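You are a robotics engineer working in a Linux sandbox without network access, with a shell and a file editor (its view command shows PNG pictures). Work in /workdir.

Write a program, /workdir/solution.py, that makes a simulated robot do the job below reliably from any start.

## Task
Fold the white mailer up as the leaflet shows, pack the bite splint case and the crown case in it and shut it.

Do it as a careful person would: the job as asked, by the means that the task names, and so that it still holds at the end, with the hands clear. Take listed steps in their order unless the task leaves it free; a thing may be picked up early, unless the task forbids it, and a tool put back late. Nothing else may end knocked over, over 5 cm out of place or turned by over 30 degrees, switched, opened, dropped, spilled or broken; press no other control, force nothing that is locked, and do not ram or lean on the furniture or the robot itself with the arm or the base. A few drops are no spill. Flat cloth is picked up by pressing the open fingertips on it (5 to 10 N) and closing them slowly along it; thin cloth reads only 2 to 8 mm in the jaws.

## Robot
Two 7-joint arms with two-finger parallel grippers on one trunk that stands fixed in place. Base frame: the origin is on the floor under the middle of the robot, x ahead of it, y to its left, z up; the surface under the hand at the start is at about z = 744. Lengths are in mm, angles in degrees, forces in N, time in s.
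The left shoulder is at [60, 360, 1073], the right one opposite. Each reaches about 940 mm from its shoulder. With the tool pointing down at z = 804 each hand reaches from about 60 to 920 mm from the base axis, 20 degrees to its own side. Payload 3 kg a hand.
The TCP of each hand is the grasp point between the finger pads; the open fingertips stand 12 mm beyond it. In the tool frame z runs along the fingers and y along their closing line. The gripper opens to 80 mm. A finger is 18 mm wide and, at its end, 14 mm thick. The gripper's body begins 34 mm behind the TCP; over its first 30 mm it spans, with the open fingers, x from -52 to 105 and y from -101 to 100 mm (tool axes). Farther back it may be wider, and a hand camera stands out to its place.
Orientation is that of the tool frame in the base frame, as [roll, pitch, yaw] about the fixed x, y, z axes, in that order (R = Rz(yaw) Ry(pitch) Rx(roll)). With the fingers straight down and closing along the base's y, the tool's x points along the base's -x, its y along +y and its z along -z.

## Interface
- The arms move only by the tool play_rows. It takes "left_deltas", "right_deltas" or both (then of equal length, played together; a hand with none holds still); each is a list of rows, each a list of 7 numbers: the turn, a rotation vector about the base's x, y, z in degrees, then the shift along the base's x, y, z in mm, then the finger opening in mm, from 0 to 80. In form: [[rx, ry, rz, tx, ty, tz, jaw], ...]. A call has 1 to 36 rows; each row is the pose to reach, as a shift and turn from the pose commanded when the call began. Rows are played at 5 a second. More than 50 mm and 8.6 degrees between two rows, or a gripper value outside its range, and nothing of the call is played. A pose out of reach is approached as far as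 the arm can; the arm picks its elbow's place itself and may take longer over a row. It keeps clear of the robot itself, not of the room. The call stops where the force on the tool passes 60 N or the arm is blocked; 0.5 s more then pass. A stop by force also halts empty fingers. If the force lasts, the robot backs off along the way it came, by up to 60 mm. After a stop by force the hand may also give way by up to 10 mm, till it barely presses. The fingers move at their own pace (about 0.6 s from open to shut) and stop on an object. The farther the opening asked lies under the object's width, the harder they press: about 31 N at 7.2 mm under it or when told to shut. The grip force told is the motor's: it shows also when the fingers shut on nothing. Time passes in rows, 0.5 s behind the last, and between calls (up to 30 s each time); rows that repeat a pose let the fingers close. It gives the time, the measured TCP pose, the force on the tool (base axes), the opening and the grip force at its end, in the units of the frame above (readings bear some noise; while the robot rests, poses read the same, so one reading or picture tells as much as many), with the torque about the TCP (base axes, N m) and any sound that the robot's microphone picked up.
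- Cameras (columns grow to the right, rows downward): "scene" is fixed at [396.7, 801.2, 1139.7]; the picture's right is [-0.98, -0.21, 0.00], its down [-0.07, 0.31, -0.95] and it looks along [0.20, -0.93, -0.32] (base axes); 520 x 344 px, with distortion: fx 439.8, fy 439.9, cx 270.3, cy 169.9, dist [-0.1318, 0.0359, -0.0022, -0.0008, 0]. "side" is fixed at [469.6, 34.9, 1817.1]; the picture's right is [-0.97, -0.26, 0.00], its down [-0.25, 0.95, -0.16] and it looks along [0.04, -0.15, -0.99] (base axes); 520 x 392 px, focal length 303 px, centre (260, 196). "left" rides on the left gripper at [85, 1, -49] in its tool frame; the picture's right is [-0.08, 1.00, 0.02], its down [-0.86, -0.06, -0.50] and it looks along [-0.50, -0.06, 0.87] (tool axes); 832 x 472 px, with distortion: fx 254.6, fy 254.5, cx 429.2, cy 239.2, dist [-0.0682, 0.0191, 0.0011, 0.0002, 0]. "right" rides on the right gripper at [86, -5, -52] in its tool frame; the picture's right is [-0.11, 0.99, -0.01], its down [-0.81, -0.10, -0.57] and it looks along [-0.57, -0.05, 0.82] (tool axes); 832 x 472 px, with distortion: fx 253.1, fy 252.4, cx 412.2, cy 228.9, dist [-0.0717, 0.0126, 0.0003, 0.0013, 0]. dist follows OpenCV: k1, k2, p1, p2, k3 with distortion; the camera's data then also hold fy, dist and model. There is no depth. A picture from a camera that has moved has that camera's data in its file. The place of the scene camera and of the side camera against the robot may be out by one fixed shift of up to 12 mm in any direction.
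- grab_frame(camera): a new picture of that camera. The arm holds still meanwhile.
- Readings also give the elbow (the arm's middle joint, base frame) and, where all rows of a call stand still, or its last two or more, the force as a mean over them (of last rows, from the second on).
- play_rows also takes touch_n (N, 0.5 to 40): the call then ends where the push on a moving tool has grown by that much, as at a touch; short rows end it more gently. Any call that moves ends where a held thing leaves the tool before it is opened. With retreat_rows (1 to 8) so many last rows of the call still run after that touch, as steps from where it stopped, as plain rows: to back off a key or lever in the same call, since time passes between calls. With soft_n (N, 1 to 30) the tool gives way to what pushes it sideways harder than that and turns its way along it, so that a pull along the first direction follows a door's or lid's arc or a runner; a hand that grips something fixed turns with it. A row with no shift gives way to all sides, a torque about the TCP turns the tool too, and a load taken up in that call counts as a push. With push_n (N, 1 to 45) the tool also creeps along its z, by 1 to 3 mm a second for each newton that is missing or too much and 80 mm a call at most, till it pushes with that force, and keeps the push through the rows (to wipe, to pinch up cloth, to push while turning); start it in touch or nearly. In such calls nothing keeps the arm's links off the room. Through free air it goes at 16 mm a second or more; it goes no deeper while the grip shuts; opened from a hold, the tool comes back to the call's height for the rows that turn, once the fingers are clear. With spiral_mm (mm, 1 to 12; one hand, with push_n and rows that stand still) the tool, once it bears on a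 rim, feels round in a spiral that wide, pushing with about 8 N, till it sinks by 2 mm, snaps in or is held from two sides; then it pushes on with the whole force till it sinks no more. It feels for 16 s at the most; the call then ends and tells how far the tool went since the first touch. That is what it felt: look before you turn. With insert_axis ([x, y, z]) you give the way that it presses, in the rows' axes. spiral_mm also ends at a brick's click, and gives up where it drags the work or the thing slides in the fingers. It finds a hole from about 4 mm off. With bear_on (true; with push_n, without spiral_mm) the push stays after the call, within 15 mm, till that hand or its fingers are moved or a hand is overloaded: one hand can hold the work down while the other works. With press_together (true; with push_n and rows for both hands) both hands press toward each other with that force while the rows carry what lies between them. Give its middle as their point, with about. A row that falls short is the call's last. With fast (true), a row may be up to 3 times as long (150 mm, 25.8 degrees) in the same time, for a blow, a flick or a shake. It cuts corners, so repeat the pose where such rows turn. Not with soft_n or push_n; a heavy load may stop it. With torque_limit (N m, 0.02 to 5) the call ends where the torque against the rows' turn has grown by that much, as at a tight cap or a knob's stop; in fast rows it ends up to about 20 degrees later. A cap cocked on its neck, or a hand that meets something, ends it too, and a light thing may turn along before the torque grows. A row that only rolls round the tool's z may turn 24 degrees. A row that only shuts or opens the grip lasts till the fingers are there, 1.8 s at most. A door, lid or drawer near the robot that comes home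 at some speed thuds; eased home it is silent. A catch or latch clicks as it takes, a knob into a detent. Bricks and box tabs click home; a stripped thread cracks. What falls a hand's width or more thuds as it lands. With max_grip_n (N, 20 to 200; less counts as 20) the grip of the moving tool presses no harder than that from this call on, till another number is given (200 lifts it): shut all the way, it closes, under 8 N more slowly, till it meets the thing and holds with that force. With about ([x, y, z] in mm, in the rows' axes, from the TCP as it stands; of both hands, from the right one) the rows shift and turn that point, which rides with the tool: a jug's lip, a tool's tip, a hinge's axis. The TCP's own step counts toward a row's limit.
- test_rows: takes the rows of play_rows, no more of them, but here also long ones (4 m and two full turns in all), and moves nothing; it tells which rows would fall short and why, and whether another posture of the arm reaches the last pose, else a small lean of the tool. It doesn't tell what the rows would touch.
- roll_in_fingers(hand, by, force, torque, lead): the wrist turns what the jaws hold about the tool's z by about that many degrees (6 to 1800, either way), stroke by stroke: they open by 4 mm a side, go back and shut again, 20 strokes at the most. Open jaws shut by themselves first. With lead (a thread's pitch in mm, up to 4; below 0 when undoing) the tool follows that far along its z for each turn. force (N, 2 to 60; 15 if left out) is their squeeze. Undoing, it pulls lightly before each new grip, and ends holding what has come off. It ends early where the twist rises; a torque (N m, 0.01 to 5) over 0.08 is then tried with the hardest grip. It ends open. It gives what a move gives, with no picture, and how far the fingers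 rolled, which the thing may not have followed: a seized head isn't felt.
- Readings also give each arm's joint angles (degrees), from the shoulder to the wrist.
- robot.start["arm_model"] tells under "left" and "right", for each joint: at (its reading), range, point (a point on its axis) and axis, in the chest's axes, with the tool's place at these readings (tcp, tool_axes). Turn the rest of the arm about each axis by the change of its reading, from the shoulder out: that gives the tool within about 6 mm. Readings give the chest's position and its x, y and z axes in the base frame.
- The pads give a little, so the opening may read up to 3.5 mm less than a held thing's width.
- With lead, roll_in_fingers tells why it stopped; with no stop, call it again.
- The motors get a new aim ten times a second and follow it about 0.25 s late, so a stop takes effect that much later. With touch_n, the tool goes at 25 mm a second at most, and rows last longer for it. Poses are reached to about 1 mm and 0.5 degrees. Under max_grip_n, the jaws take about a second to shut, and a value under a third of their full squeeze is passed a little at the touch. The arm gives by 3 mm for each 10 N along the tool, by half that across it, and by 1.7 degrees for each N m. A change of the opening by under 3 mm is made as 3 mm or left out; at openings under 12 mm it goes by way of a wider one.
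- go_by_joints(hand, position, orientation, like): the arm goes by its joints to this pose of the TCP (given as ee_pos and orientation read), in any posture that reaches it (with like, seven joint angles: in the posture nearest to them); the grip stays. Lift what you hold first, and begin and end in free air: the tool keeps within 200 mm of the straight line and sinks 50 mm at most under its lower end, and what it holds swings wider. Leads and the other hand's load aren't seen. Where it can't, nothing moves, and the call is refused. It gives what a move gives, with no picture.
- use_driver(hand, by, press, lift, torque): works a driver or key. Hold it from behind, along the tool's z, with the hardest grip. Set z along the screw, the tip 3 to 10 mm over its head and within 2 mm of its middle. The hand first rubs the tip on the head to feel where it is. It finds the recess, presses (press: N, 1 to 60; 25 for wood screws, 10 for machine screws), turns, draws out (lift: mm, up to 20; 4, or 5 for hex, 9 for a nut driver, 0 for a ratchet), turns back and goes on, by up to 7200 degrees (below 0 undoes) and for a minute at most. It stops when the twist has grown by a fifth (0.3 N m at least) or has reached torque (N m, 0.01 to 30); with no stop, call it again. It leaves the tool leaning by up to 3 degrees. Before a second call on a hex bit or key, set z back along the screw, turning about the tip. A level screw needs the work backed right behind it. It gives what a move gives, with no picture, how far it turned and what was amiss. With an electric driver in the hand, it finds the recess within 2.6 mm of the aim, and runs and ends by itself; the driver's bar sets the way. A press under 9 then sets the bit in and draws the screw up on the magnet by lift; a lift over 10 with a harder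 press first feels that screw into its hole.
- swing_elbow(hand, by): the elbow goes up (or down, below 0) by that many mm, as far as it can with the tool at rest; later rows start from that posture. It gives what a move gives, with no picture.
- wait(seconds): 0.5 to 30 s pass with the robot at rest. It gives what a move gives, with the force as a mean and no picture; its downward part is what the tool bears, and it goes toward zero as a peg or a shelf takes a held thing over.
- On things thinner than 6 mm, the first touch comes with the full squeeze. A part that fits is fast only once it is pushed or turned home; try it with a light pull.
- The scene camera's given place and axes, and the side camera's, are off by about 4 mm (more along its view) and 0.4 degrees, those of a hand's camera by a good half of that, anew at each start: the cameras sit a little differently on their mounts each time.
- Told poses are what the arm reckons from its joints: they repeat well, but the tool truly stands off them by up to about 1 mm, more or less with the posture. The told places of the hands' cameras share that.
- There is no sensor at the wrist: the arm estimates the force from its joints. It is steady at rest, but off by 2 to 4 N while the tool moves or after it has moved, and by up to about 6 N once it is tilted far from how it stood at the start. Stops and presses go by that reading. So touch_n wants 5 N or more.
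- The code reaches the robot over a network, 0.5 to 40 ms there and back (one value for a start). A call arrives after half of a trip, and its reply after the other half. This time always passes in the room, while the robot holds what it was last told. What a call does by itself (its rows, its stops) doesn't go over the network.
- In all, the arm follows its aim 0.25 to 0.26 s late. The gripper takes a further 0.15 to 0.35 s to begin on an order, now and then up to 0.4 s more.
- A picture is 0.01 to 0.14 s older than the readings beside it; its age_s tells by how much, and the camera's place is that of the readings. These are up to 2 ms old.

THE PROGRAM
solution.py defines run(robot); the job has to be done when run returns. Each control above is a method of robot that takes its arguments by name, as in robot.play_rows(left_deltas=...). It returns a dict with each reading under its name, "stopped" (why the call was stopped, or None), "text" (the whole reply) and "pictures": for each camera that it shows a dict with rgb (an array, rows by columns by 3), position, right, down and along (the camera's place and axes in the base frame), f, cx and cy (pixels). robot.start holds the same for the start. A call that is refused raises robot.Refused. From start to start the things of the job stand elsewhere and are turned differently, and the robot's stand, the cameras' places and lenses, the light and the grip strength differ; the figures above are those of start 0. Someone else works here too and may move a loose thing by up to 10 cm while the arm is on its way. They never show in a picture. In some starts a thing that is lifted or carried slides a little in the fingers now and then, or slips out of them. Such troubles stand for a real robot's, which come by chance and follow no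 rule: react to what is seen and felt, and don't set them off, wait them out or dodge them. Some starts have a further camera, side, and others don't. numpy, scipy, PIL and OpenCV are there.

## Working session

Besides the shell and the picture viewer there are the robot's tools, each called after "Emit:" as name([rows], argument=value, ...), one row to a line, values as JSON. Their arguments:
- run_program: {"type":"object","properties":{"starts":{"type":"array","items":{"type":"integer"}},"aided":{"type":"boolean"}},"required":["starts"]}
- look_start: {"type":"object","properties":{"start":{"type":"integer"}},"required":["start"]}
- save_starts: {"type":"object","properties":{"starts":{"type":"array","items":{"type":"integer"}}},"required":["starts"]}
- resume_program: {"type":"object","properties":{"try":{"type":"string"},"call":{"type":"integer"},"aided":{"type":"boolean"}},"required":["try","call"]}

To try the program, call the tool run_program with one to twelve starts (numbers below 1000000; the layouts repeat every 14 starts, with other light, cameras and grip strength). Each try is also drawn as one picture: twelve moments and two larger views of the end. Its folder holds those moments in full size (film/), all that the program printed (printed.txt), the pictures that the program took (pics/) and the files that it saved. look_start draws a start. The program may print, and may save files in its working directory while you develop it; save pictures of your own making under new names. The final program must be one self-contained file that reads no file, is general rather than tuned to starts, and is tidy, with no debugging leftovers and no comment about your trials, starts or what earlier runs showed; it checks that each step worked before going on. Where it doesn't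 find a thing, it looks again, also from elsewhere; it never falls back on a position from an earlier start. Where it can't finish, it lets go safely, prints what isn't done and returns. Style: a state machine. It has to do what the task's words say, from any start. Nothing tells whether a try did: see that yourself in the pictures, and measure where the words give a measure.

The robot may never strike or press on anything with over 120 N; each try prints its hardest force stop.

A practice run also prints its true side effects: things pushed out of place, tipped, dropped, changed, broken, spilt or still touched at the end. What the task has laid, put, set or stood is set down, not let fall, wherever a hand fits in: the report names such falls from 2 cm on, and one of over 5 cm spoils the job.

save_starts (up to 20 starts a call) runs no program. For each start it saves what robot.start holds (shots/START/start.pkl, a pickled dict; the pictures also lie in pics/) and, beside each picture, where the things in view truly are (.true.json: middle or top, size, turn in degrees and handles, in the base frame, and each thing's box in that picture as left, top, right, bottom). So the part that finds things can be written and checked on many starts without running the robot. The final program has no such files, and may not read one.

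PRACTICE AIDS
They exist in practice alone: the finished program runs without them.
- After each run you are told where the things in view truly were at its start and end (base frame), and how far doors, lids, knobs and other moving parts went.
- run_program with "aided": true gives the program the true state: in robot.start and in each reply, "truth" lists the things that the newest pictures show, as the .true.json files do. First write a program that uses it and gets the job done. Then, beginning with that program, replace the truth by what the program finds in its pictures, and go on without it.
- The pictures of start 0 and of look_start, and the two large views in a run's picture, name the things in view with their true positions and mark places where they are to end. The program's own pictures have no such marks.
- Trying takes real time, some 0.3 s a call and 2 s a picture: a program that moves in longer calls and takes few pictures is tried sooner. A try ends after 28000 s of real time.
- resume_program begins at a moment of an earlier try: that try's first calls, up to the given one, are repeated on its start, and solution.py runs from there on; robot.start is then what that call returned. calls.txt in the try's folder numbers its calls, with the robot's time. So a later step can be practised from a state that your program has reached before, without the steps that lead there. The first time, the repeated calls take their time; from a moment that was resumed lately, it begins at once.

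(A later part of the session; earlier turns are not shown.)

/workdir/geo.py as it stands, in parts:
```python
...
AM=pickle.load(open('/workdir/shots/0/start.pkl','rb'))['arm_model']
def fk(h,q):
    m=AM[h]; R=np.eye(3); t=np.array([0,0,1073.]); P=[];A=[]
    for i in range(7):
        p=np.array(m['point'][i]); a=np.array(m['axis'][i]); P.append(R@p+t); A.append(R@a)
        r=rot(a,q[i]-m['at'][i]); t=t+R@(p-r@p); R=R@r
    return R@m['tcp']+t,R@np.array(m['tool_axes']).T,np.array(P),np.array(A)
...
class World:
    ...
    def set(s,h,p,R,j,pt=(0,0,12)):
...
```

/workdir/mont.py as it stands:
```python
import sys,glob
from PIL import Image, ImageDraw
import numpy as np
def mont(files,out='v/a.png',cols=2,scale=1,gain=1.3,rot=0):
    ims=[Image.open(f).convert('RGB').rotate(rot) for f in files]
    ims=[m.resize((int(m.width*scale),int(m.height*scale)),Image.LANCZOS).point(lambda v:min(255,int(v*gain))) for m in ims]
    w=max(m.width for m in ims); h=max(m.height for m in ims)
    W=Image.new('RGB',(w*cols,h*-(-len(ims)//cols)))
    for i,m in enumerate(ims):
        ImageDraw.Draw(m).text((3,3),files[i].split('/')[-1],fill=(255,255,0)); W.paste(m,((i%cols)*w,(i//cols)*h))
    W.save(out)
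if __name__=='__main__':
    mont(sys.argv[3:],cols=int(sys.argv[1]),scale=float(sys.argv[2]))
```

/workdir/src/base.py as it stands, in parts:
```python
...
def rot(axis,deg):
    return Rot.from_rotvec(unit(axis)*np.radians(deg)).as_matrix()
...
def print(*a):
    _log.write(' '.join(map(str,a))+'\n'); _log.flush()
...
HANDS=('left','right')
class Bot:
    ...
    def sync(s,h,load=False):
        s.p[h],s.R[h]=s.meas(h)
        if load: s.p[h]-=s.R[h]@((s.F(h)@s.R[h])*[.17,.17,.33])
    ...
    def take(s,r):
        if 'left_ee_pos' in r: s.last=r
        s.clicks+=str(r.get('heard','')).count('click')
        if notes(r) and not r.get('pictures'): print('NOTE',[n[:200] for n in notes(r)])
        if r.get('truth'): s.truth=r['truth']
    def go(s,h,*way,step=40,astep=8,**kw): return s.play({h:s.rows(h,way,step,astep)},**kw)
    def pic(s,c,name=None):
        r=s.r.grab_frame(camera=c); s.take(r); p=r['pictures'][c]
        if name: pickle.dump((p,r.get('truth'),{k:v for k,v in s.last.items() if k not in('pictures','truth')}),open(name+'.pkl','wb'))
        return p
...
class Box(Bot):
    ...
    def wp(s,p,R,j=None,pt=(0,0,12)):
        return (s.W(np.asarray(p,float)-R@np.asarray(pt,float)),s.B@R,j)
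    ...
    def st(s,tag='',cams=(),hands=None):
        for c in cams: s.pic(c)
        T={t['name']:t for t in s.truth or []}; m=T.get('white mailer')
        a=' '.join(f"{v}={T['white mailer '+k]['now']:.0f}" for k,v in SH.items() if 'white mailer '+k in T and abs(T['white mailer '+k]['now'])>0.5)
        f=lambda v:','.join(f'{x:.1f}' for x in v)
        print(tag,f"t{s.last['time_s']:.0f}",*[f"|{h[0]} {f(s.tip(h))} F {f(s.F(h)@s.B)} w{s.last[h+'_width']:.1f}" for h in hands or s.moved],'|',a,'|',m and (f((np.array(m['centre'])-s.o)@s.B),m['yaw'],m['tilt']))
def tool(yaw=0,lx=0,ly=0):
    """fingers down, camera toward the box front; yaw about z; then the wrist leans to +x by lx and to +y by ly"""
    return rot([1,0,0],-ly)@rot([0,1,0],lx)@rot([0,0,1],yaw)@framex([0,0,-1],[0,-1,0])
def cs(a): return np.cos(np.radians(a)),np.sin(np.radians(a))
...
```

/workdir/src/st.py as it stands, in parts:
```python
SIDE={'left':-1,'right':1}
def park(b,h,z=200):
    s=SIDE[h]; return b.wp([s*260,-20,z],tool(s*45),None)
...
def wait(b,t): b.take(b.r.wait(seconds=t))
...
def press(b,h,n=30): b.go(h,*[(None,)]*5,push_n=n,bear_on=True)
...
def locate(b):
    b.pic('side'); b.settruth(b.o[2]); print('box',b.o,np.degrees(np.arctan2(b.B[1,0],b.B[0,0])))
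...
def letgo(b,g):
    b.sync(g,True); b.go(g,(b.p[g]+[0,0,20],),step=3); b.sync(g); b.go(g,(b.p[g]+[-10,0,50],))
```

View /workdir/v/g.png

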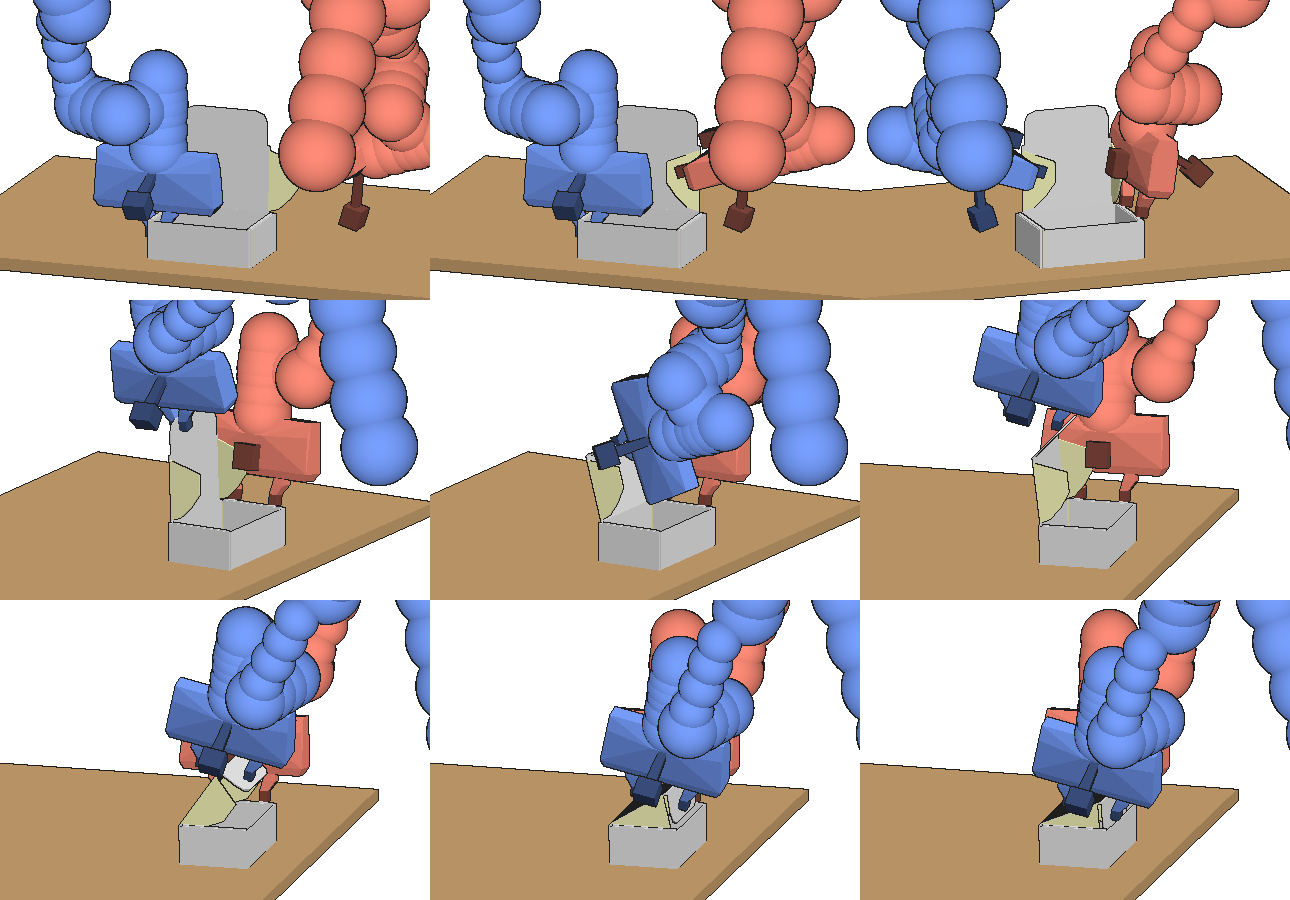

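```bash
cd /workdir && cat >> src/st.py <<'E'
def case(b,name):
    b.pic('side'); b.pic('scene')
    t={t['name']:t for t in b.truth}[name]; c=(np.array(t['centre'])-b.o)@b.B
    yaw=t['yaw']-np.degrees(np.arctan2(b.B[1,0],b.B[0,0])); print(name,c,t['size'],yaw)
    return c,t['size'],yaw
def pack(b,h,name,x,push=0):
    c,size,yaw=case(b,name); s=SIDE[h]; w=size[1]
    R=tool((yaw-90+90)%180-90)
    b.go(h,b.wp([*c[:2],90],R,80)); b.go(h,b.wp([*c[:2],10],R,80),step=10)
    b.go(h,(None,None,0),max_grip_n=200); b.st('grip'); w=b.last[h+'_width']; b.carrying=True
    b.go(h,b.wp([*c[:2],25],R),b.wp([s*210,4,25],tool(0)),b.wp([s*200,4,90],tool(0)),b.wp([x,0,90],tool(0)),step=20); b.st('over')
    b.go(h,b.wp([x,0,21],tool(0)),step=5); b.st('in'); b.carrying=False
    b.go(h,(None,None,w+4)); b.st('open')
    b.go(h,b.wp([x,0,50],tool(0)),step=8); case(b,name)
    if push:
        b.go(h,b.wp([x-s*(w/2+22),0,50],tool(0),0)); b.go(h,b.wp([x-s*(w/2+22),0,20.5],tool(0),0),b.wp([x-s*(w/2+14-push),0,20.5],tool(0),0),step=4); b.st('pushed')
    b.go(h,(b.p[h]+[0,0,70],),step=15); b.go(h,park(b,h)); case(b,name); b.st()
def holdwall(b,g,y=-36,ly=-15):
    s=SIDE[g]; R=tool(0,0,ly)
    b.go(g,b.wp([s*130,-70,110],R,30),b.wp([s*85,y-15,85],R,30)); b.go(g,b.wp([s*85,y,36],R,30),step=10); b.go(g,(None,None,0),max_grip_n=200); press(b,g,15); b.st('holding')
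def unhold(b,g):
    s=SIDE[g]
    b.go(g,(b.p[g]+[0,0,5],),step=3); b.sync(g); b.go(g,(None,None,24)); b.go(g,(b.p[g]-b.R[g][:,2]*55,),step=12); b.go(g,b.wp([s*180,-80,130],tool(0)),park(b,g))
def wing(b,h):
    s=SIDE[h]; R=tool(s*90,s*72); f=np.sign(R[1,1])
    def P(a,u,j,e,dx=0):
        c,n=cs(a); return b.wp([s*(77+u*c+1.5*n+dx),59-u*n+1.5*c,122+dx/3],R,j,(9,-f*(j/2+e),12))
    b.go(h,P(-30,45,0,14,90)); b.go(h,P(-30,45,0,14),step=15); b.st('behind')
    for W in ([P(a,40,0,14) for a in (0,15,30,45)],[P(55,42,20,14),P(65,44,40,14),P(75,45,60,14),P(88,46,60,14)],[P(95,32,60,0),P(110,31,48,0),P(125,31,32,0)],[P(140,30,21,0),P(157,30,14.7,0)]):
        b.go(h,*W,step=3); b.st('wing',hands=HANDS)
    wait(b,8); b.st()
    b.go(h,P(125,31,45,0),P(95,34,60,0),step=4); b.go(h,P(95,34,60,0,110),step=15); b.st('done',['side'])
def fl(th,be,l,off=0):
    c,n=cs(th); c2,n2=cs(th-be); return 57.5-109.8*c-l*c2+off*n2,64.3+109.8*n+l*n2+off*c2
def tuck(b,h='left'):
    s=SIDE[h]
    def P(be,j,dx=0): return b.wp([s*(54+dx),*fl(92,be,34)],rot([1,0,0],be-2)@tool(s*90,s*75),j)
    b.go(h,P(0,60,100)); b.go(h,P(0,60),step=15); b.go(h,(None,None,0),max_grip_n=20); b.st('pinched')
    b.go(h,*[P(be,0) for be in range(5,86,5)],astep=3); b.st('bent',hands=HANDS)
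    wait(b,6); b.go(h,*[P(be,0) for be in range(80,49,-5)]); b.go(h,(None,None,16)); b.go(h,P(50,16,100),step=15); b.st('done',['side'])
def shut(b,h='left',xf=0):
    s=SIDE[h]; R=tool(s*90,0,-10); f=np.sign(R[1,1]); j=68
    def P(th,be,l,e,dy=0,dz=0):
        y,z=fl(th,be,l,1.5); return b.wp([xf,y+dy,z+dz],R,j,(0,-f*(j/2+e),12))
    b.go(h,b.wp([s*150,0,260],R,j),P(92,48,50,14,0,40))
    for W in ([P(92,48,50,14)],[P(91,65,50,14),P(88,85,50,14)],[P(75,88,36,0),P(65,90,36,0)],[P(55,92,36,0),P(45,102,36,0)],[P(35,110,37,0)],[P(28,110,37,0)],[P(23,110,38,0)],[P(23,110,38,0,-16,0)],[P(23,110,38,0,-18,-12)]):
        b.go(h,*W,step=3); b.st('shut',['side'])
    b.go(h,*[(None,)]*8,push_n=15); b.st('pressed')
    wait(b,10)
    b.go(h,(b.p[h]+[0,0,20],),step=3); b.go(h,(b.p[h]+[0,0,70],)); b.go(h,park(b,h)); wait(b,5); b.st('end',['side','scene'])
E
cat > src/m.py <<'E'
def run(robot):
    b=Box(robot); b.o=np.array([0,0,748.8]); locate(b)
    pack(b,'right','bite splint case',22,12); locate(b); pack(b,'left','crown case',-24); locate(b)
    holdwall(b,'left'); locate(b); wing(b,'right'); b.go('right',park(b,'right')); unhold(b,'left'); locate(b)
    holdwall(b,'right'); locate(b); wing(b,'left'); tuck(b); unhold(b,'right'); locate(b)
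    shut(b)
E
./mk
```

```text
(no output)
```

Emit:
resume_program(try="033_start5", call=170, aided=true)

```text
start 5: the program ran to its end; ended at 627 s after 112 calls; force stops 0; side effects: none; picture: runs/034_start5/film.png
truly, at the start (base frame, mm): white mailer middle [614.0, 45.0, 750.0], turned -156.0 degrees; bite splint case middle [566.0, -358.0, 759.0], turned 80.0 degrees; white mailer inside top [616.0, 41.0, 752.0], turned -156.0 degrees; crown case middle [642.0, 339.0, 758.0], turned -21.0 degrees; white mailer right lid wing middle [594.0, -156.0, 750.0], turned to 0.0 degrees (shut 90.0, open 0.0); white mailer right back ear middle [549.0, -79.0, 750.0], turned to 0.0 degrees (shut 90.0, open 0.0); white mailer right inner wall middle [441.0, -33.0, 750.0], turned to -0.0 degrees (shut 90.0, open 0.0); white mailer right wall top middle [473.0, -18.0, 750.0], turned to -0.0 degrees (shut 90.0, open 0.0); white mailer left front ear middle [679.0, 169.0, 750.0], turned to -0.0 degrees (shut 90.0, open 0.0); white mailer right outer wall middle [504.0, -4.0, 750.0], turned to -0.0 degrees (shut 90.0, open 0.0); white mailer front wall middle [578.0, 125.0, 750.0], turned to 0.0 degrees (shut 90.0, open 0.0); white mailer lid middle [685.0, -114.0, 750.0], turned to -0.0 degrees (shut 90.0, open 0.0); white mailer back wall middle [650.0, -35.0, 750.0], turned to -0.0 degrees (shut 90.0, open 0.0); white mailer tuck flap middle [719.0, -189.0, 750.0], turned to -0.0 degrees (shut 90.0, open 0.0); white mailer left outer wall middle [723.0, 94.0, 750.0], turned to -0.0 degrees (shut 90.0, open 0.0); white mailer left wall top middle [755.0, 109.0, 750.0], turned to 0.0 degrees (shut 90.0, open 0.0)
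truly, at the end (base frame, mm): white mailer middle [566.0, 6.0, 750.0], turned -92.0 degrees; bite splint case middle [561.0, -33.0, 762.0], turned -4.0 degrees; crown case middle [563.0, 30.0, 761.0], turned -3.0 degrees; white mailer right wall top middle [563.0, -80.0, 813.0], turned to 89.1 degrees (shut 90.0, open 0.0); white mailer right lid wing middle [560.0, -69.0, 826.0], turned to 96.4 degrees (shut 90.0, open 0.0); white mailer left wall top middle [569.0, 91.0, 813.0], turned to 89.2 degrees (shut 90.0, open 0.0); white mailer right outer wall middle [563.0, -83.0, 782.0], turned to 89.6 degrees (shut 90.0, open 0.0); white mailer left outer wall middle [569.0, 94.0, 782.0], turned to 89.6 degrees (shut 90.0, open 0.0); white mailer left front ear middle [538.0, 92.0, 780.0], turned to 89.5 degrees (shut 90.0, open 0.0); white mailer right inner wall middle [563.0, -76.0, 782.0], turned to 90.3 degrees (shut 90.0, open 0.0); white mailer left inner wall middle [569.0, 87.0, 782.0], turned to 90.1 degrees (shut 90.0, open 0.0); white mailer right back ear middle [594.0, -81.0, 780.0], turned to 89.5 degrees (shut 90.0, open 0.0); white mailer tuck flap middle [504.0, 8.0, 870.0], turned to 46.5 degrees (shut 90.0, open 0.0); white mailer lid middle [576.0, 5.0, 844.0], turned to 54.5 degrees (shut 90.0, open 0.0); white mailer front wall middle [510.0, 8.0, 781.0], turned to 90.8 degrees (shut 90.0, open 0.0); white mailer back wall middle [622.0, 4.0, 782.0], turned to 90.9 degrees (shut 90.0, open 0.0)
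truly, parts that move: white mailer right lid wing turns from 90 (shut) to 0 (open) degrees: 0 at the start, -0.2 to 162.6 on the way, 96.4 at the end; white mailer right back ear turns from 90 (shut) to 0 (open) degrees: 0 at the start, 0 to 91 on the way, 89.5 at the end; white mailer right inner wall turns from 90 (shut) to 0 (open) degrees: -0 at the start, -0 to 91.4 on the way, 90.3 at the end; white mailer right wall top turns from 90 (shut) to 0 (open) degrees: -0 at the start, -0 to 90.4 on the way, 89.1 at the end; white mailer left front ear turns from 90 (shut) to 0 (open) degrees: -0 at the start, -0 to 90.1 on the way, 89.5 at the end; white mailer right outer wall turns from 90 (shut) to 0 (open) degrees: -0 at the start, -0 to 90.4 on the way, 89.6 at the end; white mailer front wall turns from 90 (shut) to 0 (open) degrees: 0 at the start, 0 to 91.2 on the way, 90.8 at the end; white mailer lid turns from 90 (shut) to 0 (open) degrees: -0 at the start, -2.7 to 87.5 on the way, 54.5 at the end
```

```bash
cd /workdir && cat > lg <<'E'
#!/bin/bash
cat ${1:-$(/workdir/L)}/log.txt | sed -E 's/ ([LR][FB]e|[LR][oti]|F)=(89|90|91)//g' | cut -c1-230
E
chmod +x lg; ./lg
```

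```text
box [549.    7.  748.8] -92.99999999999999
bite splint case [363.61006893  36.07932612  10.2       ] [72.0, 50.0, 20.0] 173.0
grip t422 |r 362.9,35.3,9.8 F -1.4,0.2,1.9 w48.8 | Lw=-2 | ('0.0,0.0,1.2', -93.0, 0)
over t427 |r 21.7,-0.7,89.2 F 0.8,0.3,0.0 w48.8 | B=89 lid=-1 | ('0.0,0.0,1.2', -93.0, 0)
in t430 |r 21.1,-0.5,21.3 F -0.7,-0.4,0.2 w48.8 | B=89 lid=-1 | ('0.0,0.0,1.2', -93.0, 0)
open t432 |r 21.1,-0.2,21.1 F -0.5,-0.6,0.2 w52.8 | B=89 lid=-1 | ('0.0,0.0,1.2', -93.0, 0)
bite splint case [20.97122023  1.09905508 13.2       ] [72.0, 50.0, 20.0] 89.99999999999999
pushed t438 |r -4.5,-0.1,20.4 F -2.5,-0.5,0.2 w0.0 | B=89 lid=-1 | ('0.0,0.0,1.2', -93.0, 0)
bite splint case [33.95340418  1.77942251 13.2       ] [72.0, 50.0, 20.0] 88.99999999999999
 t441 |r 258.4,-20.4,200.0 F -1.8,-0.6,-0.4 w0.0 | Lw=-2 | ('0.0,0.0,1.2', -93.0, 0)
box [549.    7.  748.8] -92.99999999999999
crown case [-336.41224947   75.49700926    9.2       ] [47.0, 47.0, 18.0] 71.99999999999999
grip t448 |l -336.8,75.3,9.8 F -0.6,-0.6,-1.0 w46.0 | Lw=-2 | ('0.0,0.0,1.2', -93.0, 0)
over t453 |l -25.2,-0.4,90.0 F -0.7,-0.0,-1.8 w46.0 | B=89 lid=-1 Lw=-2 | ('0.0,0.0,1.2', -93.0, 0)
in t457 |l -24.2,0.5,22.6 F -1.0,1.0,3.5 w46.0 | B=89 lid=-1 | ('0.0,0.0,1.2', -93.0, 0)
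open t458 |l -24.0,0.5,22.8 F -0.2,0.8,3.7 w50.0 | B=89 lid=-1 | ('0.0,0.0,1.2', -93.0, 0)
crown case [-24.07178075   0.74119612  12.2       ] [47.0, 47.0, 18.0] 89.99999999999999
crown case [-24.07178075   0.74119612  12.2       ] [47.0, 47.0, 18.0] 89.99999999999999
 t463 |l -260.9,-20.3,199.9 F 0.9,-0.8,-1.4 w50.0 | Lw=-2 | ('0.0,0.0,1.2', -93.0, 0)
box [549.    7.  748.8] -92.99999999999999
holding t470 |l -84.8,-35.5,35.7 F -1.9,-5.8,16.9 w9.6 | B=89 lid=-1 Lw=-2 Li=92 | ('-0.1,1.0,1.2', -93.0, 0)
box [550.    7.  748.8] -92.99999999999999
behind t474 |r 111.9,96.7,130.7 F 1.0,2.3,1.6 w0.0 | B=89 lid=-1 Lw=-2 Li=92 | ('0.0,0.0,1.2', -93.0, 0)
wing t479 |l -85.2,-36.0,35.6 F -3.3,-3.7,15.6 w9.6 |r 104.1,46.4,131.1 F 4.8,5.9,-0.1 w0.0 | Lw=-2 Rw=24 | ('0.0,0.0,3.2', -93.0, 1)
wing t482 |l -85.3,-35.8,35.3 F -3.3,-2.4,13.3 w9.6 |r 77.8,56.8,130.3 F 2.6,2.8,0.3 w60.0 | Rw=91 | ('-0.1,1.0,3.2', -93.0, 1)
wing t484 |l -85.1,-35.6,35.3 F -1.9,-0.2,13.5 w9.6 |r 57.9,47.8,130.8 F 4.2,3.3,-1.0 w31.8 | lid=-2 Rw=124 | ('-0.1,2.0,2.2', -92.0, 1)
wing t486 |l -85.3,-35.4,35.2 F -3.6,-3.3,15.0 w9.6 |r 47.9,53.1,130.8 F 5.9,1.7,-0.5 w12.6 | lid=2 Rw=163 | ('-1.1,1.9,2.2', -92.0, 1)
 t494 |r 47.0,53.1,130.3 F 3.6,1.9,0.3 w13.0 | Rw=163 | ('-0.1,2.0,2.2', -92.0, 0)
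done t499 |r 182.1,54.4,167.8 F -0.4,1.7,0.5 w60.2 | B=90 lid=-1 Lw=-1 Rw=97 | ('-0.1,1.0,1.2', -93.0, 0)
box [551.    7.  748.8] -92.0
holding t515 |r 84.7,-35.3,36.2 F 2.3,-8.7,14.0 w9.4 | B=90 lid=-1 Rw=97 | ('1.0,0.0,1.2', -92.0, 0)
box [551.    6.  748.8] -92.0
behind t519 |l -112.7,96.5,129.5 F -2.0,-0.9,0.4 w0.0 | B=90 lid=-1 Lw=-1 Rw=97 | ('-1.0,1.0,1.2', -92.0, 0)
wing t524 |l -105.1,45.6,130.2 F -5.5,1.8,0.0 w0.0 |r 83.6,-33.7,36.1 F -0.4,-3.0,14.1 w9.4 | lid=4 Lw=38 Rw=98 | ('-1.0,1.0,3.2', -92.0, 1)
wing t527 |l -78.1,56.1,130.1 F -4.2,-0.6,0.0 w60.0 |r 83.8,-33.5,36.1 F 0.2,-3.7,15.6 w9.4 | lid=1 Lw=92 Rw=96 | ('-1.1,2.0,3.2', -92.0, 1)
wing t529 |l -58.3,48.4,130.3 F -3.7,-0.4,-1.4 w32.2 |r 83.8,-33.4,36.1 F -0.0,-2.7,15.0 w9.4 | lid=-3 Lw=124 Rw=96 | ('-0.1,2.0,3.2', -92.0, 1)
wing t531 |l -48.6,52.9,130.0 F -5.6,-0.8,0.2 w14.8 |r 84.0,-33.3,36.1 F 0.3,-3.0,15.9 w9.4 | Lw=157 Rw=96 | ('-0.1,2.0,3.2', -92.0, 1)
 t539 |l -48.5,53.0,129.9 F -5.0,-0.4,0.1 w15.0 | Lw=157 Rw=96 | ('-0.1,3.0,3.2', -92.0, 1)
done t543 |l -183.0,54.5,167.0 F -0.2,-1.4,-0.9 w60.2 | B=90 lid=-1 Lw=93 Rw=96 | ('-1.1,2.0,1.2', -92.0, 0)
pinched t551 |l -53.9,61.8,207.7 F 0.3,-2.1,1.2 w2.8 | B=90 lid=-1 tuck=-1 Lw=93 Rw=96 | ('-1.1,2.0,1.2', -92.0, 0)
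bent t559 |l -54.3,26.8,178.3 F -0.1,-1.6,3.7 w2.8 |r 83.1,-33.1,36.0 F 0.9,-2.9,16.0 w9.4 | B=89 lid=1 tuck=82 Lw=93 Rw=96 | ('-0.1,3.0,1.2', -92.0, 0)
done t570 |l -153.7,35.2,196.0 F -1.3,-0.3,-0.7 w16.0 | B=89 tuck=47 Lw=93 Rw=96 | ('-1.1,2.0,1.2', -92.0, 0)
box [553.    7.  748.8] -92.0
shut t585 |l -0.1,73.4,217.2 F 0.1,0.7,1.6 w68.4 | B=89 tuck=47 Lw=93 Rw=96 | ('0.0,0.0,1.2', -92.0, 0)
shut t588 |l -0.1,50.0,186.4 F -0.6,1.2,2.4 w68.4 | B=90 lid=5 tuck=82 Lw=93 Rw=96 | ('0.0,0.0,1.2', -92.0, 0)
shut t592 |l -0.5,10.8,156.5 F -0.8,1.7,3.0 w68.4 | B=91 lid=26 tuck=89 Lw=93 Rw=96 | ('0.0,0.0,1.2', -92.0, 0)
shut t596 |l -0.1,-8.1,118.2 F -0.3,-2.2,3.0 w68.6 | B=91 lid=50 tuck=84 Lw=93 Rw=96 | ('1.6,11.1,1.2', -93.0, 0)
shut t598 |l -0.5,-10.7,97.3 F -1.0,-0.8,1.0 w68.4 | B=91 lid=63 tuck=72 Lw=93 Rw=96 | ('1.3,21.1,1.2', -93.0, 0)
shut t599 |l -0.8,-13.0,85.1 F -0.4,-0.6,1.2 w68.4 | B=91 lid=70 tuck=66 Lw=93 Rw=96 | ('1.2,24.1,1.2', -93.0, 0)
shut t600 |l -0.4,-13.7,75.4 F -0.7,-1.2,3.7 w68.8 | B=91 lid=74 tuck=64 Lw=93 Rw=96 | ('1.2,24.1,1.2', -93.0, 0)
shut t602 |l -0.5,-30.4,75.0 F -0.9,2.6,-0.4 w68.4 | lid=76 tuck=55 Lw=93 Rw=96 | ('0.6,12.0,1.2', -92.0, 0)
shut t604 |l -0.3,-31.3,63.8 F -0.5,-0.0,3.3 w68.4 | lid=86 tuck=50 Lw=93 Rw=96 | ('0.6,12.0,1.2', -92.0, 0)
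pressed t606 |l 0.0,-30.6,62.1 F -3.6,-5.5,14.5 w68.2 | lid=87 tuck=38 Lw=93 Rw=96 | ('0.6,12.0,1.2', -92.0, 0)
end t627 |l -261.0,-22.0,199.3 F 0.4,0.2,-0.7 w68.4 | tuck=46 Lw=93 Rw=96 | ('0.5,13.0,1.2', -92.0, 0)
```

```bash
cd /workdir && grep -n " 57[0-9]\.\| 58[0-5]\." runs/034_start5/calls.txt; python3 - <<'E'
s=open('src/st.py').read()
a=s.index("def shut(")
s=s[:a]+'''def holdrim(b,g):
    s=SIDE[g]; R=tool(s*90,s*16); f=np.sign(R[1,1])
    def P(z,dx=0): return b.wp([s*(91+dx),-33,z],R,80,(0,f*47,12))
    b.go(g,P(100,30)); b.go(g,P(80),step=10); b.go(g,P(67),step=3); press(b,g,30); b.st('rim')
def shut(b,h='left',xf=20):
    s=SIDE[h]; R=tool(s*90,s*15,-11); f=np.sign(R[1,1])
    def P(th,be,l,e,dy=0,dz=0,j=63):
        y,z=fl(th,be,l,1.5); return b.wp([xf,y+dy,z+dz],R,j,(9,-f*(j/2+e),12))
    b.go(h,b.wp([s*150,0,260],R,63),P(92,48,50,14,0,40))
    for W in ([P(92,48,50,14)],[P(91,65,50,14),P(88,85,50,14)],[P(75,88,36,0),P(65,90,36,0)],[P(55,92,36,0),P(45,102,36,0)],[P(35,110,37,0)],[P(28,110,37,0)],[P(23,110,38,0)],[P(23,110,38,0,-17,-1,80)],[P(23,110,38,0,-19,-14,80)]):
        b.go(h,*W,step=3); b.st('shut',['side'],HANDS)
    b.go(h,*[(None,)]*8,push_n=15); b.st('pressed')
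    wait(b,10)
    b.go(h,(b.p[h]+[0,0,20],),step=3); b.go(h,(b.p[h]+[0,0,70],)); b.go(h,park(b,h)); wait(b,5); b.st('end',['side','scene'])
'''
open('src/st.py','w').write(s)
E
cat > src/m.py <<'E'
def run(robot):
    b=Box(robot); b.o=np.array([0,0,748.8]); locate(b)
    holdrim(b,'right'); locate(b); shut(b); letgo(b,'right'); b.go('right',park(b,'right')); wait(b,20); b.st('final',['side','scene','left','right'])
E
./mk
```

```text
249:249 570.3 s play_rows
250:250 570.3 s grab_frame
251:251 571.3 s play_rows
252:252 573.6 s play_rows
253:253 575.1 s play_rows
254:254 577.5 s play_rows
255:255 577.5 s grab_frame
256:256 581.2 s play_rows
257:257 584.6 s play_rows
258:258 584.6 s grab_frame
```

Emit:
resume_program(try="034_start5", call=255, aided=true)

```text
start 5: the program crashed; ended at 599 s after 19 calls; force stops 0; side effects: mailer flap is still touched; mailer right side is still touched; mailer right roll is still touched; picture: runs/035_start5/film.png
truly, at the start (base frame, mm): white mailer middle [614.0, 45.0, 750.0], turned -156.0 degrees; bite splint case middle [566.0, -358.0, 759.0], turned 80.0 degrees; white mailer inside top [616.0, 41.0, 752.0], turned -156.0 degrees; crown case middle [642.0, 339.0, 758.0], turned -21.0 degrees; white mailer right lid wing middle [594.0, -156.0, 750.0], turned to 0.0 degrees (shut 90.0, open 0.0); white mailer right back ear middle [549.0, -79.0, 750.0], turned to 0.0 degrees (shut 90.0, open 0.0); white mailer right inner wall middle [441.0, -33.0, 750.0], turned to -0.0 degrees (shut 90.0, open 0.0); white mailer right wall top middle [473.0, -18.0, 750.0], turned to -0.0 degrees (shut 90.0, open 0.0); white mailer left front ear middle [679.0, 169.0, 750.0], turned to -0.0 degrees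 (shut 90.0, open 0.0); white mailer right outer wall middle [504.0, -4.0, 750.0], turned to -0.0 degrees (shut 90.0, open 0.0); white mailer front wall middle [578.0, 125.0, 750.0], turned to 0.0 degrees (shut 90.0, open 0.0); white mailer lid middle [685.0, -114.0, 750.0], turned to -0.0 degrees (shut 90.0, open 0.0); white mailer back wall middle [650.0, -35.0, 750.0], turned to -0.0 degrees (shut 90.0, open 0.0); white mailer tuck flap middle [719.0, -189.0, 750.0], turned to -0.0 degrees (shut 90.0, open 0.0); white mailer left outer wall middle [723.0, 94.0, 750.0], turned to -0.0 degrees (shut 90.0, open 0.0); white mailer left wall top middle [755.0, 109.0, 750.0], turned to 0.0 degrees (shut 90.0, open 0.0)
truly, at the end (base frame, mm): white mailer middle [554.0, 8.0, 750.0], turned -92.0 degrees; bite splint case middle [554.0, -28.0, 762.0], turned -3.0 degrees; crown case middle [556.0, 32.0, 761.0], turned -2.0 degrees; white mailer tuck flap middle [572.0, 7.0, 924.0], turned to 80.2 degrees (shut 90.0, open 0.0); white mailer right wall top middle [550.0, -77.0, 813.0], turned to 89.1 degrees (shut 90.0, open 0.0); white mailer lid middle [605.0, 6.0, 868.0], turned to 5.9 degrees (shut 90.0, open 0.0); white mailer right outer wall middle [550.0, -80.0, 782.0], turned to 90.4 degrees (shut 90.0, open 0.0); white mailer right inner wall middle [550.0, -73.0, 782.0], turned to 90.2 degrees (shut 90.0, open 0.0); white mailer right lid wing middle [579.0, -68.0, 866.0], turned to 96.4 degrees (shut 90.0, open 0.0); white mailer front wall middle [497.0, 10.0, 781.0], turned to 90.1 degrees (shut 90.0, open 0.0); white mailer right back ear middle [582.0, -78.0, 781.0], turned to 91.0 degrees (shut 90.0, open 0.0); white mailer left lid wing middle [585.0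, 82.0, 866.0], turned to 93.3 degrees (shut 90.0, open 0.0); white mailer back wall middle [610.0, 5.0, 782.0], turned to 89.6 degrees (shut 90.0, open 0.0); white mailer left wall top middle [557.0, 93.0, 813.0], turned to 89.2 degrees (shut 90.0, open 0.0); white mailer left inner wall middle [557.0, 89.0, 782.0], turned to 90.1 degrees (shut 90.0, open 0.0); white mailer left outer wall middle [557.0, 96.0, 782.0], turned to 89.6 degrees (shut 90.0, open 0.0)
truly, parts that move: white mailer right lid wing turns from 90 (shut) to 0 (open) degrees: 0 at the start, -0.2 to 162.6 on the way, 96.4 at the end; white mailer right back ear turns from 90 (shut) to 0 (open) degrees: 0 at the start, 0 to 91 on the way, 91 at the end; white mailer right inner wall turns from 90 (shut) to 0 (open) degrees: -0 at the start, -0 to 91.4 on the way, 90.2 at the end; white mailer right wall top turns from 90 (shut) to 0 (open) degrees: -0 at the start, -0 to 90.4 on the way, 89.1 at the end; white mailer left front ear turns from 90 (shut) to 0 (open) degrees: -0 at the start, -0 to -0 on the way, -0 at the end; white mailer right outer wall turns from 90 (shut) to 0 (open) degrees: -0 at the start, -0 to 90.4 on the way, 90.4 at the end; white mailer front wall turns from 90 (shut) to 0 (open) degrees: 0 at the start, 0 to 90.2 on the way, 90.1 at the end; white mailer lid turns from 90 (shut) to 0 (open) degrees: -0 at the start, -2.7 to 7.8 on the way, 5.9 at the end
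Traceback (most recent call last):
  File "solution.py", line 265, in run
    holdrim(b,'right'); locate(b); shut(b); letgo(b,'right'); b.go('right',park(b,'right')); wait(b,20); b.st('final',['side','scene','left','right'])
                                   ~~~~^^^
  File "solution.py", line 259, in shut
    b.go(h,*W,step=3); b.st('shut',['side'],HANDS)
    ~~~~^^^^^^^^^^^^^
  File "solution.py", line 65, in go
    def go(s,h,*way,step=40,astep=8,**kw): return s.play({h:s.rows(h,way,step,astep)},**kw)
                                                  ~~~~~~^^^^^^^^^^^^^^^^^^^^^^^^^^^^^^^^^^^
  File "solution.py", line 45, in play
    r=s.r.play_rows(**{h+'_deltas':s.deltas(h,v[a:a+36]) for h,v in rows.items()},**kw); s.take(r)
Refused: row 1 steps farther than a row can; nothing moved
```

```bash
cd /workdir && ./lg;  python3 mont.py 2 0.8 $(ls $(./L)/pics/*.png | tail -4)
```

```text
box [553.    7.  748.8] -92.0
rim t584 |r 88.8,-79.3,63.2 F 8.8,-10.5,27.1 w79.0 | B=89 tuck=47 Lw=93 Rw=96 | ('0.0,0.0,1.2', -92.0, 0)
box [553.    7.  748.8] -92.0
shut t592 |l 29.2,70.6,221.2 F -0.8,1.3,-1.1 w63.0 |r 88.3,-78.8,63.1 F 7.8,-7.1,27.8 w79.4 | B=89 tuck=47 Lw=93 Rw=96 | ('-1.0,1.0,1.2', -92.0, 0)
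shut t595 |l 28.8,47.3,189.3 F 0.3,-0.7,3.1 w63.0 |r 88.3,-78.9,63.1 F 7.8,-6.8,27.5 w79.6 | B=90 lid=6 tuck=80 Lw=93 Rw=96 | ('-1.0,1.0,1.2', -92.0, 0)
NOTE ['left hand out of reach, approached as far as the arm can: row 2 (row 2: the arm would meet the other arm; short by 6.0 mm and 0.0 degrees)']
SHORT left [38.9 -1.5 31.1]
shut t596 |l 28.8,47.2,189.3 F 0.3,-0.9,3.2 w63.0 |r 88.3,-78.9,63.1 F 7.8,-6.8,27.4 w79.6 | B=90 lid=6 tuck=80 Lw=93 Rw=96 | ('-1.0,1.0,1.2', -92.0, 0)
NOTE ['left hand out of reach, approached as far as the arm can: row 2 (row 2: the arm would meet the other arm; short by 6.0 mm and 0.0 degrees)']
SHORT left [57.7 -2.1 68.5]
shut t597 |l 28.7,47.2,189.3 F 0.4,-1.0,3.1 w63.0 |r 88.3,-78.8,63.1 F 7.7,-6.7,27.4 w79.6 | B=90 lid=6 tuck=80 Lw=93 Rw=96 | ('-1.0,1.0,1.2', -92.0, 0)
NOTE ['left hand out of reach, approached as far as the arm can: row 1 (row 1: the arm would meet the other arm; short by 3.0 mm and 0.0 degrees)']
SHORT left [60.2 -2.2 89.1]
shut t598 |l 28.7,47.2,189.3 F 0.4,-1.0,3.1 w63.0 |r 88.3,-78.8,63.1 F 7.7,-6.6,27.3 w79.6 | B=90 lid=6 tuck=80 Lw=93 Rw=96 | ('-1.0,1.0,1.2', -92.0, 0)
NOTE ['left hand out of reach, approached as far as the arm can: row 2 (row 2: the arm would meet the other arm; short by 6.0 mm and 0.0 degrees)']
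SHORT left [56.5 -2.  91.4]
```

View /workdir/v/a.png

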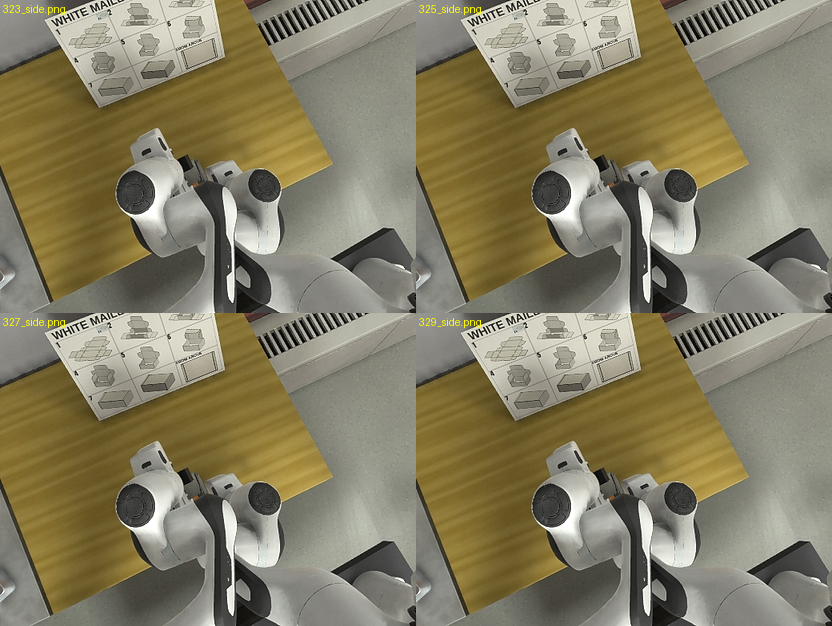

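```bash
cd /workdir && sed -i "s/def shut(b,h='left',xf=20)/def shut(b,h='left',xf=-35)/" src/st.py && ./mk
```

```text
(no output)
```

Emit:
resume_program(try="034_start5", call=255, aided=true)

```text
start 5: the program crashed; ended at 604 s after 25 calls; force stops 0; side effects: mailer flap is still touched; mailer right side is still touched; mailer right roll is still touched; picture: runs/036_start5/film.png
truly, at the start (base frame, mm): white mailer middle [614.0, 45.0, 750.0], turned -156.0 degrees; bite splint case middle [566.0, -358.0, 759.0], turned 80.0 degrees; white mailer inside top [616.0, 41.0, 752.0], turned -156.0 degrees; crown case middle [642.0, 339.0, 758.0], turned -21.0 degrees; white mailer right lid wing middle [594.0, -156.0, 750.0], turned to 0.0 degrees (shut 90.0, open 0.0); white mailer right back ear middle [549.0, -79.0, 750.0], turned to 0.0 degrees (shut 90.0, open 0.0); white mailer right inner wall middle [441.0, -33.0, 750.0], turned to -0.0 degrees (shut 90.0, open 0.0); white mailer right wall top middle [473.0, -18.0, 750.0], turned to -0.0 degrees (shut 90.0, open 0.0); white mailer left front ear middle [679.0, 169.0, 750.0], turned to -0.0 degrees (shut 90.0, open 0.0); white mailer right outer wall middle [504.0, -4.0, 750.0], turned to -0.0 degrees (shut 90.0, open 0.0); white mailer front wall middle [578.0, 125.0, 750.0], turned to 0.0 degrees (shut 90.0, open 0.0); white mailer lid middle [685.0, -114.0, 750.0], turned to -0.0 degrees (shut 90.0, open 0.0); white mailer back wall middle [650.0, -35.0, 750.0], turned to -0.0 degrees (shut 90.0, open 0.0); white mailer tuck flap middle [719.0, -189.0, 750.0], turned to -0.0 degrees (shut 90.0, open 0.0); white mailer left outer wall middle [723.0, 94.0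, 750.0], turned to -0.0 degrees (shut 90.0, open 0.0); white mailer left wall top middle [755.0, 109.0, 750.0], turned to 0.0 degrees (shut 90.0, open 0.0)
truly, at the end (base frame, mm): white mailer middle [554.0, 8.0, 750.0], turned -92.0 degrees; bite splint case middle [554.0, -28.0, 762.0], turned -3.0 degrees; white mailer tuck flap middle [537.0, 8.0, 906.0], turned to 79.2 degrees (shut 90.0, open 0.0); white mailer right front ear middle [519.0, -75.0, 780.0], turned to 91.0 degrees (shut 90.0, open 0.0); white mailer lid middle [587.0, 6.0, 863.0], turned to 23.5 degrees (shut 90.0, open 0.0); white mailer right wall top middle [550.0, -76.0, 813.0], turned to 89.1 degrees (shut 90.0, open 0.0); white mailer left lid wing middle [568.0, 83.0, 854.0], turned to 93.3 degrees (shut 90.0, open 0.0); white mailer right outer wall middle [550.0, -80.0, 782.0], turned to 90.4 degrees (shut 90.0, open 0.0); white mailer right inner wall middle [551.0, -73.0, 782.0], turned to 90.2 degrees (shut 90.0, open 0.0); white mailer right lid wing middle [563.0, -67.0, 854.0], turned to 96.4 degrees (shut 90.0, open 0.0); white mailer front wall middle [497.0, 10.0, 781.0], turned to 90.1 degrees (shut 90.0, open 0.0); white mailer left wall top middle [557.0, 93.0, 813.0], turned to 89.2 degrees (shut 90.0, open 0.0); white mailer back wall middle [610.0, 5.0, 782.0], turned to 90.8 degrees (shut 90.0, open 0.0); white mailer left inner wall middle [557.0, 89.0, 782.0], turned to 90.1 degrees (shut 90.0, open 0.0); white mailer left outer wall middle [557.0, 96.0, 782.0], turned to 89.6 degrees (shut 90.0, open 0.0); mailer leaflet middle [978.0, -118.0, 881.0], turned -95.0 degrees
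truly, parts that move: white mailer right lid wing turns from 90 (shut) to 0 (open) degrees: 0 at the start, 0 to 96.4 on the way, 96.4 at the end; white mailer right back ear turns from 90 (shut) to 0 (open) degrees: 0 at the start, 0 to 0 on the way, 0 at the end; white mailer right inner wall turns from 90 (shut) to 0 (open) degrees: -0 at the start, -0 to 90.3 on the way, 90.2 at the end; white mailer right wall top turns from 90 (shut) to 0 (open) degrees: -0 at the start, -0 to 89.1 on the way, 89.1 at the end; white mailer left front ear turns from 90 (shut) to 0 (open) degrees: -0 at the start, -0 to -0 on the way, -0 at the end; white mailer right outer wall turns from 90 (shut) to 0 (open) degrees: -0 at the start, -0 to 90.4 on the way, 90.4 at the end; white mailer front wall turns from 90 (shut) to 0 (open) degrees: 0 at the start, 0 to 90.1 on the way, 90.1 at the end; white mailer lid turns from 90 (shut) to 0 (open) degrees: -0 at the start, -0 to 23.5 on the way, 23.5 at the end
Traceback (most recent call last):
  File "solution.py", line 265, in run
    holdrim(b,'right'); locate(b); shut(b); letgo(b,'right'); b.go('right',park(b,'right')); wait(b,20); b.st('final',['side','scene','left','right'])
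                                   ~~~~^^^
  File "solution.py", line 259, in shut
    b.go(h,*W,step=3); b.st('shut',['side'],HANDS)
    ~~~~^^^^^^^^^^^^^
  File "solution.py", line 65, in go
    def go(s,h,*way,step=40,astep=8,**kw): return s.play({h:s.rows(h,way,step,astep)},**kw)
                                                  ~~~~~~^^^^^^^^^^^^^^^^^^^^^^^^^^^^^^^^^^^
  File "solution.py", line 45, in play
    r=s.r.play_rows(**{h+'_deltas':s.deltas(h,v[a:a+36]) for h,v in rows.items()},**kw); s.take(r)
Refused: row 1 steps farther than a row can; nothing moved
```

```bash
cd /workdir && ./lg;  python3 mont.py 2 0.8 $(ls $(./L)/pics/*.png | tail -4)
```

```text
box [553.    7.  748.8] -92.0
rim t584 |r 88.8,-79.3,63.2 F 8.8,-10.5,27.1 w79.0 | B=89 tuck=47 Lw=93 Rw=96 | ('0.0,0.0,1.2', -92.0, 0)
box [553.    7.  748.8] -92.0
shut t591 |l -26.4,70.4,220.5 F -0.9,-1.4,-0.6 w63.0 |r 88.4,-78.8,63.1 F 8.3,-7.7,27.6 w79.4 | B=89 tuck=47 Lw=93 Rw=96 | ('-1.0,1.0,1.2', -92.0, 0)
shut t594 |l -26.8,47.5,189.9 F -0.0,0.3,2.2 w63.0 |r 88.2,-78.8,63.0 F 8.8,-8.0,29.6 w79.4 | B=90 lid=6 tuck=80 Lw=93 Rw=96 | ('-1.0,1.0,1.2', -92.0, 0)
NOTE ['left hand out of reach, approached as far as the arm can: row 14 (row 14: the arm would meet the other arm; short by 6.0 mm and 0.0 degrees)']
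SHORT left [11.   0.5 10.8]
shut t599 |l -27.3,19.3,169.0 F -0.7,0.7,2.4 w63.0 |r 88.1,-78.5,63.2 F 8.3,-7.6,29.4 w79.4 | B=91 lid=19 tuck=85 Lw=93 Rw=96 | ('-1.0,1.0,1.2', -92.0, 0)
NOTE ['left hand out of reach, approached as far as the arm can: row 2 (row 2: the arm would meet the other arm; short by 6.0 mm and 0.0 degrees)']
SHORT left [29.8 -0.1 48.2]
shut t600 |l -27.3,19.3,169.0 F -0.7,0.7,2.4 w63.0 |r 88.1,-78.5,63.2 F 8.4,-7.5,29.2 w79.4 | B=91 lid=19 tuck=85 Lw=93 Rw=96 | ('-1.0,1.0,1.2', -92.0, 0)
NOTE ['left hand out of reach, approached as far as the arm can: row 2 (row 2: the arm would meet the other arm; short by 6.0 mm and 0.0 degrees)']
SHORT left [32.3 -0.2 68.8]
shut t600 |l -27.3,19.3,169.0 F -0.8,0.8,2.4 w63.0 |r 88.1,-78.5,63.2 F 8.4,-7.5,29.1 w79.4 | B=91 lid=19 tuck=85 Lw=93 Rw=96 | ('-1.0,1.0,1.2', -92.0, 0)
NOTE ['left hand out of reach, approached as far as the arm can: row 2 (row 2: the arm would meet the other arm; short by 6.0 mm and 0.0 degrees)']
SHORT left [34.8 -0.3 81.3]
shut t602 |l -27.3,19.2,169.0 F -0.9,0.8,2.4 w63.0 |r 88.1,-78.4,63.2 F 8.3,-7.4,29.4 w79.4 | B=91 lid=19 tuck=85 Lw=93 Rw=96 | ('-1.0,1.0,1.2', -92.0, 0)
NOTE ['left hand out of reach, approached as far as the arm can: row 1 (row 1: the arm would meet the other arm; short by 3.0 mm and 0.0 degrees)']
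SHORT left [35.8 -0.4 91.3]
shut t602 |l -27.3,19.2,168.9 F -0.9,0.7,2.4 w63.0 |r 88.1,-78.4,63.2 F 8.3,-7.4,29.2 w79.6 | B=91 lid=19 tuck=85 Lw=93 Rw=96 | ('-1.0,1.0,1.2', -92.0, 0)
NOTE ['left hand out of reach, approached as far as the arm can: row 2 (row 2: the arm would meet the other arm; short by 6.0 mm and 0.0 degrees)']
SHORT left [44.4 -0.7 90.7]
shut t603 |l -27.3,19.2,168.9 F -0.9,0.7,2.4 w63.0 |r 88.1,-78.4,63.2 F 8.3,-7.3,29.2 w79.6 | B=91 lid=19 tuck=85 Lw=93 Rw=96 | ('-1.0,1.0,1.2', -92.0, 0)
NOTE ['left hand out of reach, approached as far as the arm can: row 2 (row 2: the arm would meet the other arm; short by 6.0 mm and 0.0 degrees)']
SHORT left [44.3 -0.6 97.6]
```

View /workdir/v/a.png

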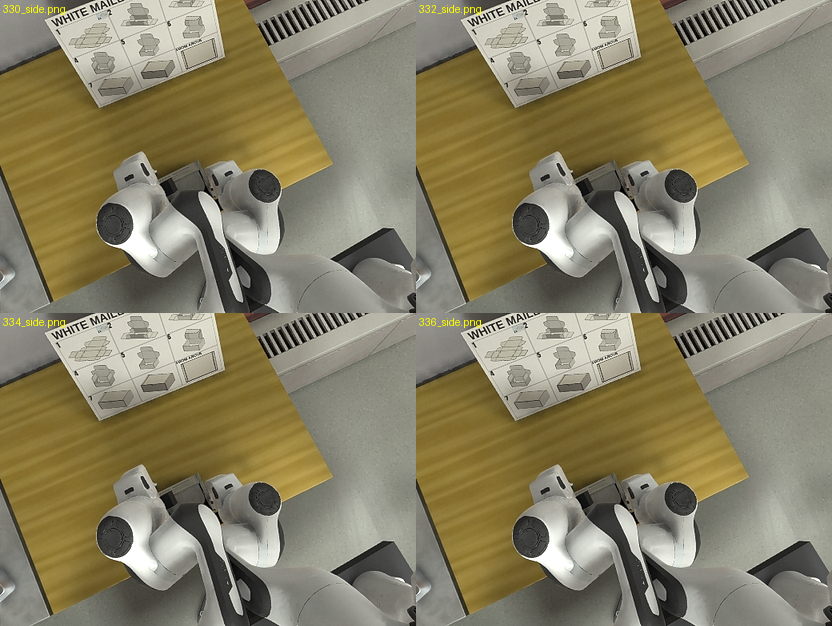

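```bash
cd /workdir && python3 -c "
from geo import *
print(AM['left']['range'],AM['right']['range'])
w=World((552,0,745))
for h,s in(('left',-1),('right',1)):
    w.set(h,[s*260,-20,200],tool(s*45),0); print(h,w.q[h],fk(h,w.q[h])[2][3])
"; cat > src/m.py <<'E'
def J(b): print([ (b.last[h+'_joint angles'],b.last[h+'_elbow']) for h in HANDS])
def run(robot):
    b=Box(robot); b.o=np.array([0,0,748.8]); locate(b); J(b)
    for h,like in(('left',[12,5,0,130,0,45,-30]),('right',[-12,5,0,130,0,45,30])):
        p,R,_=park(b,h)
        like[6]=b.last[h+'_joint angles'][6]
        r=robot.go_by_joints(hand=h,position=list(map(float,p)),orientation=list(map(float,Rot.from_matrix(R).as_euler('xyz',degrees=True))),like=like); b.take(r); b.sync(h); J(b); b.st()
    holdrim(b,'right'); J(b); locate(b); shut(b); letgo(b,'right'); b.go('right',park(b,'right')); wait(b,20); b.st('final',['side','scene','left','right']); J(b)
E
sed -i "s/b.st('shut',\['side'\],HANDS)/b.st('shut',['side'],HANDS); J(b)/" src/st.py; ./mk
```

```text
[[-164.0, 164.0], [-99.0, 99.0], [-164.0, 164.0], [6.0, 174.0], [-164.0, 164.0], [-33.0, 179.0], [-209.0, 119.0]] [[-164.0, 164.0], [-99.0, 99.0], [-164.0, 164.0], [6.0, 174.0], [-164.0, 164.0], [-33.0, 179.0], [-209.0, 119.0]]
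left [ 10.   -1.5   2.  139.    0.1  42.5 -33.1] [ 132.4  344.4 1391.1]
right [  9.9  -1.5   2.1 139.    0.1  42.6 -33.1] [ 132.3 -344.4 1391.1]
```

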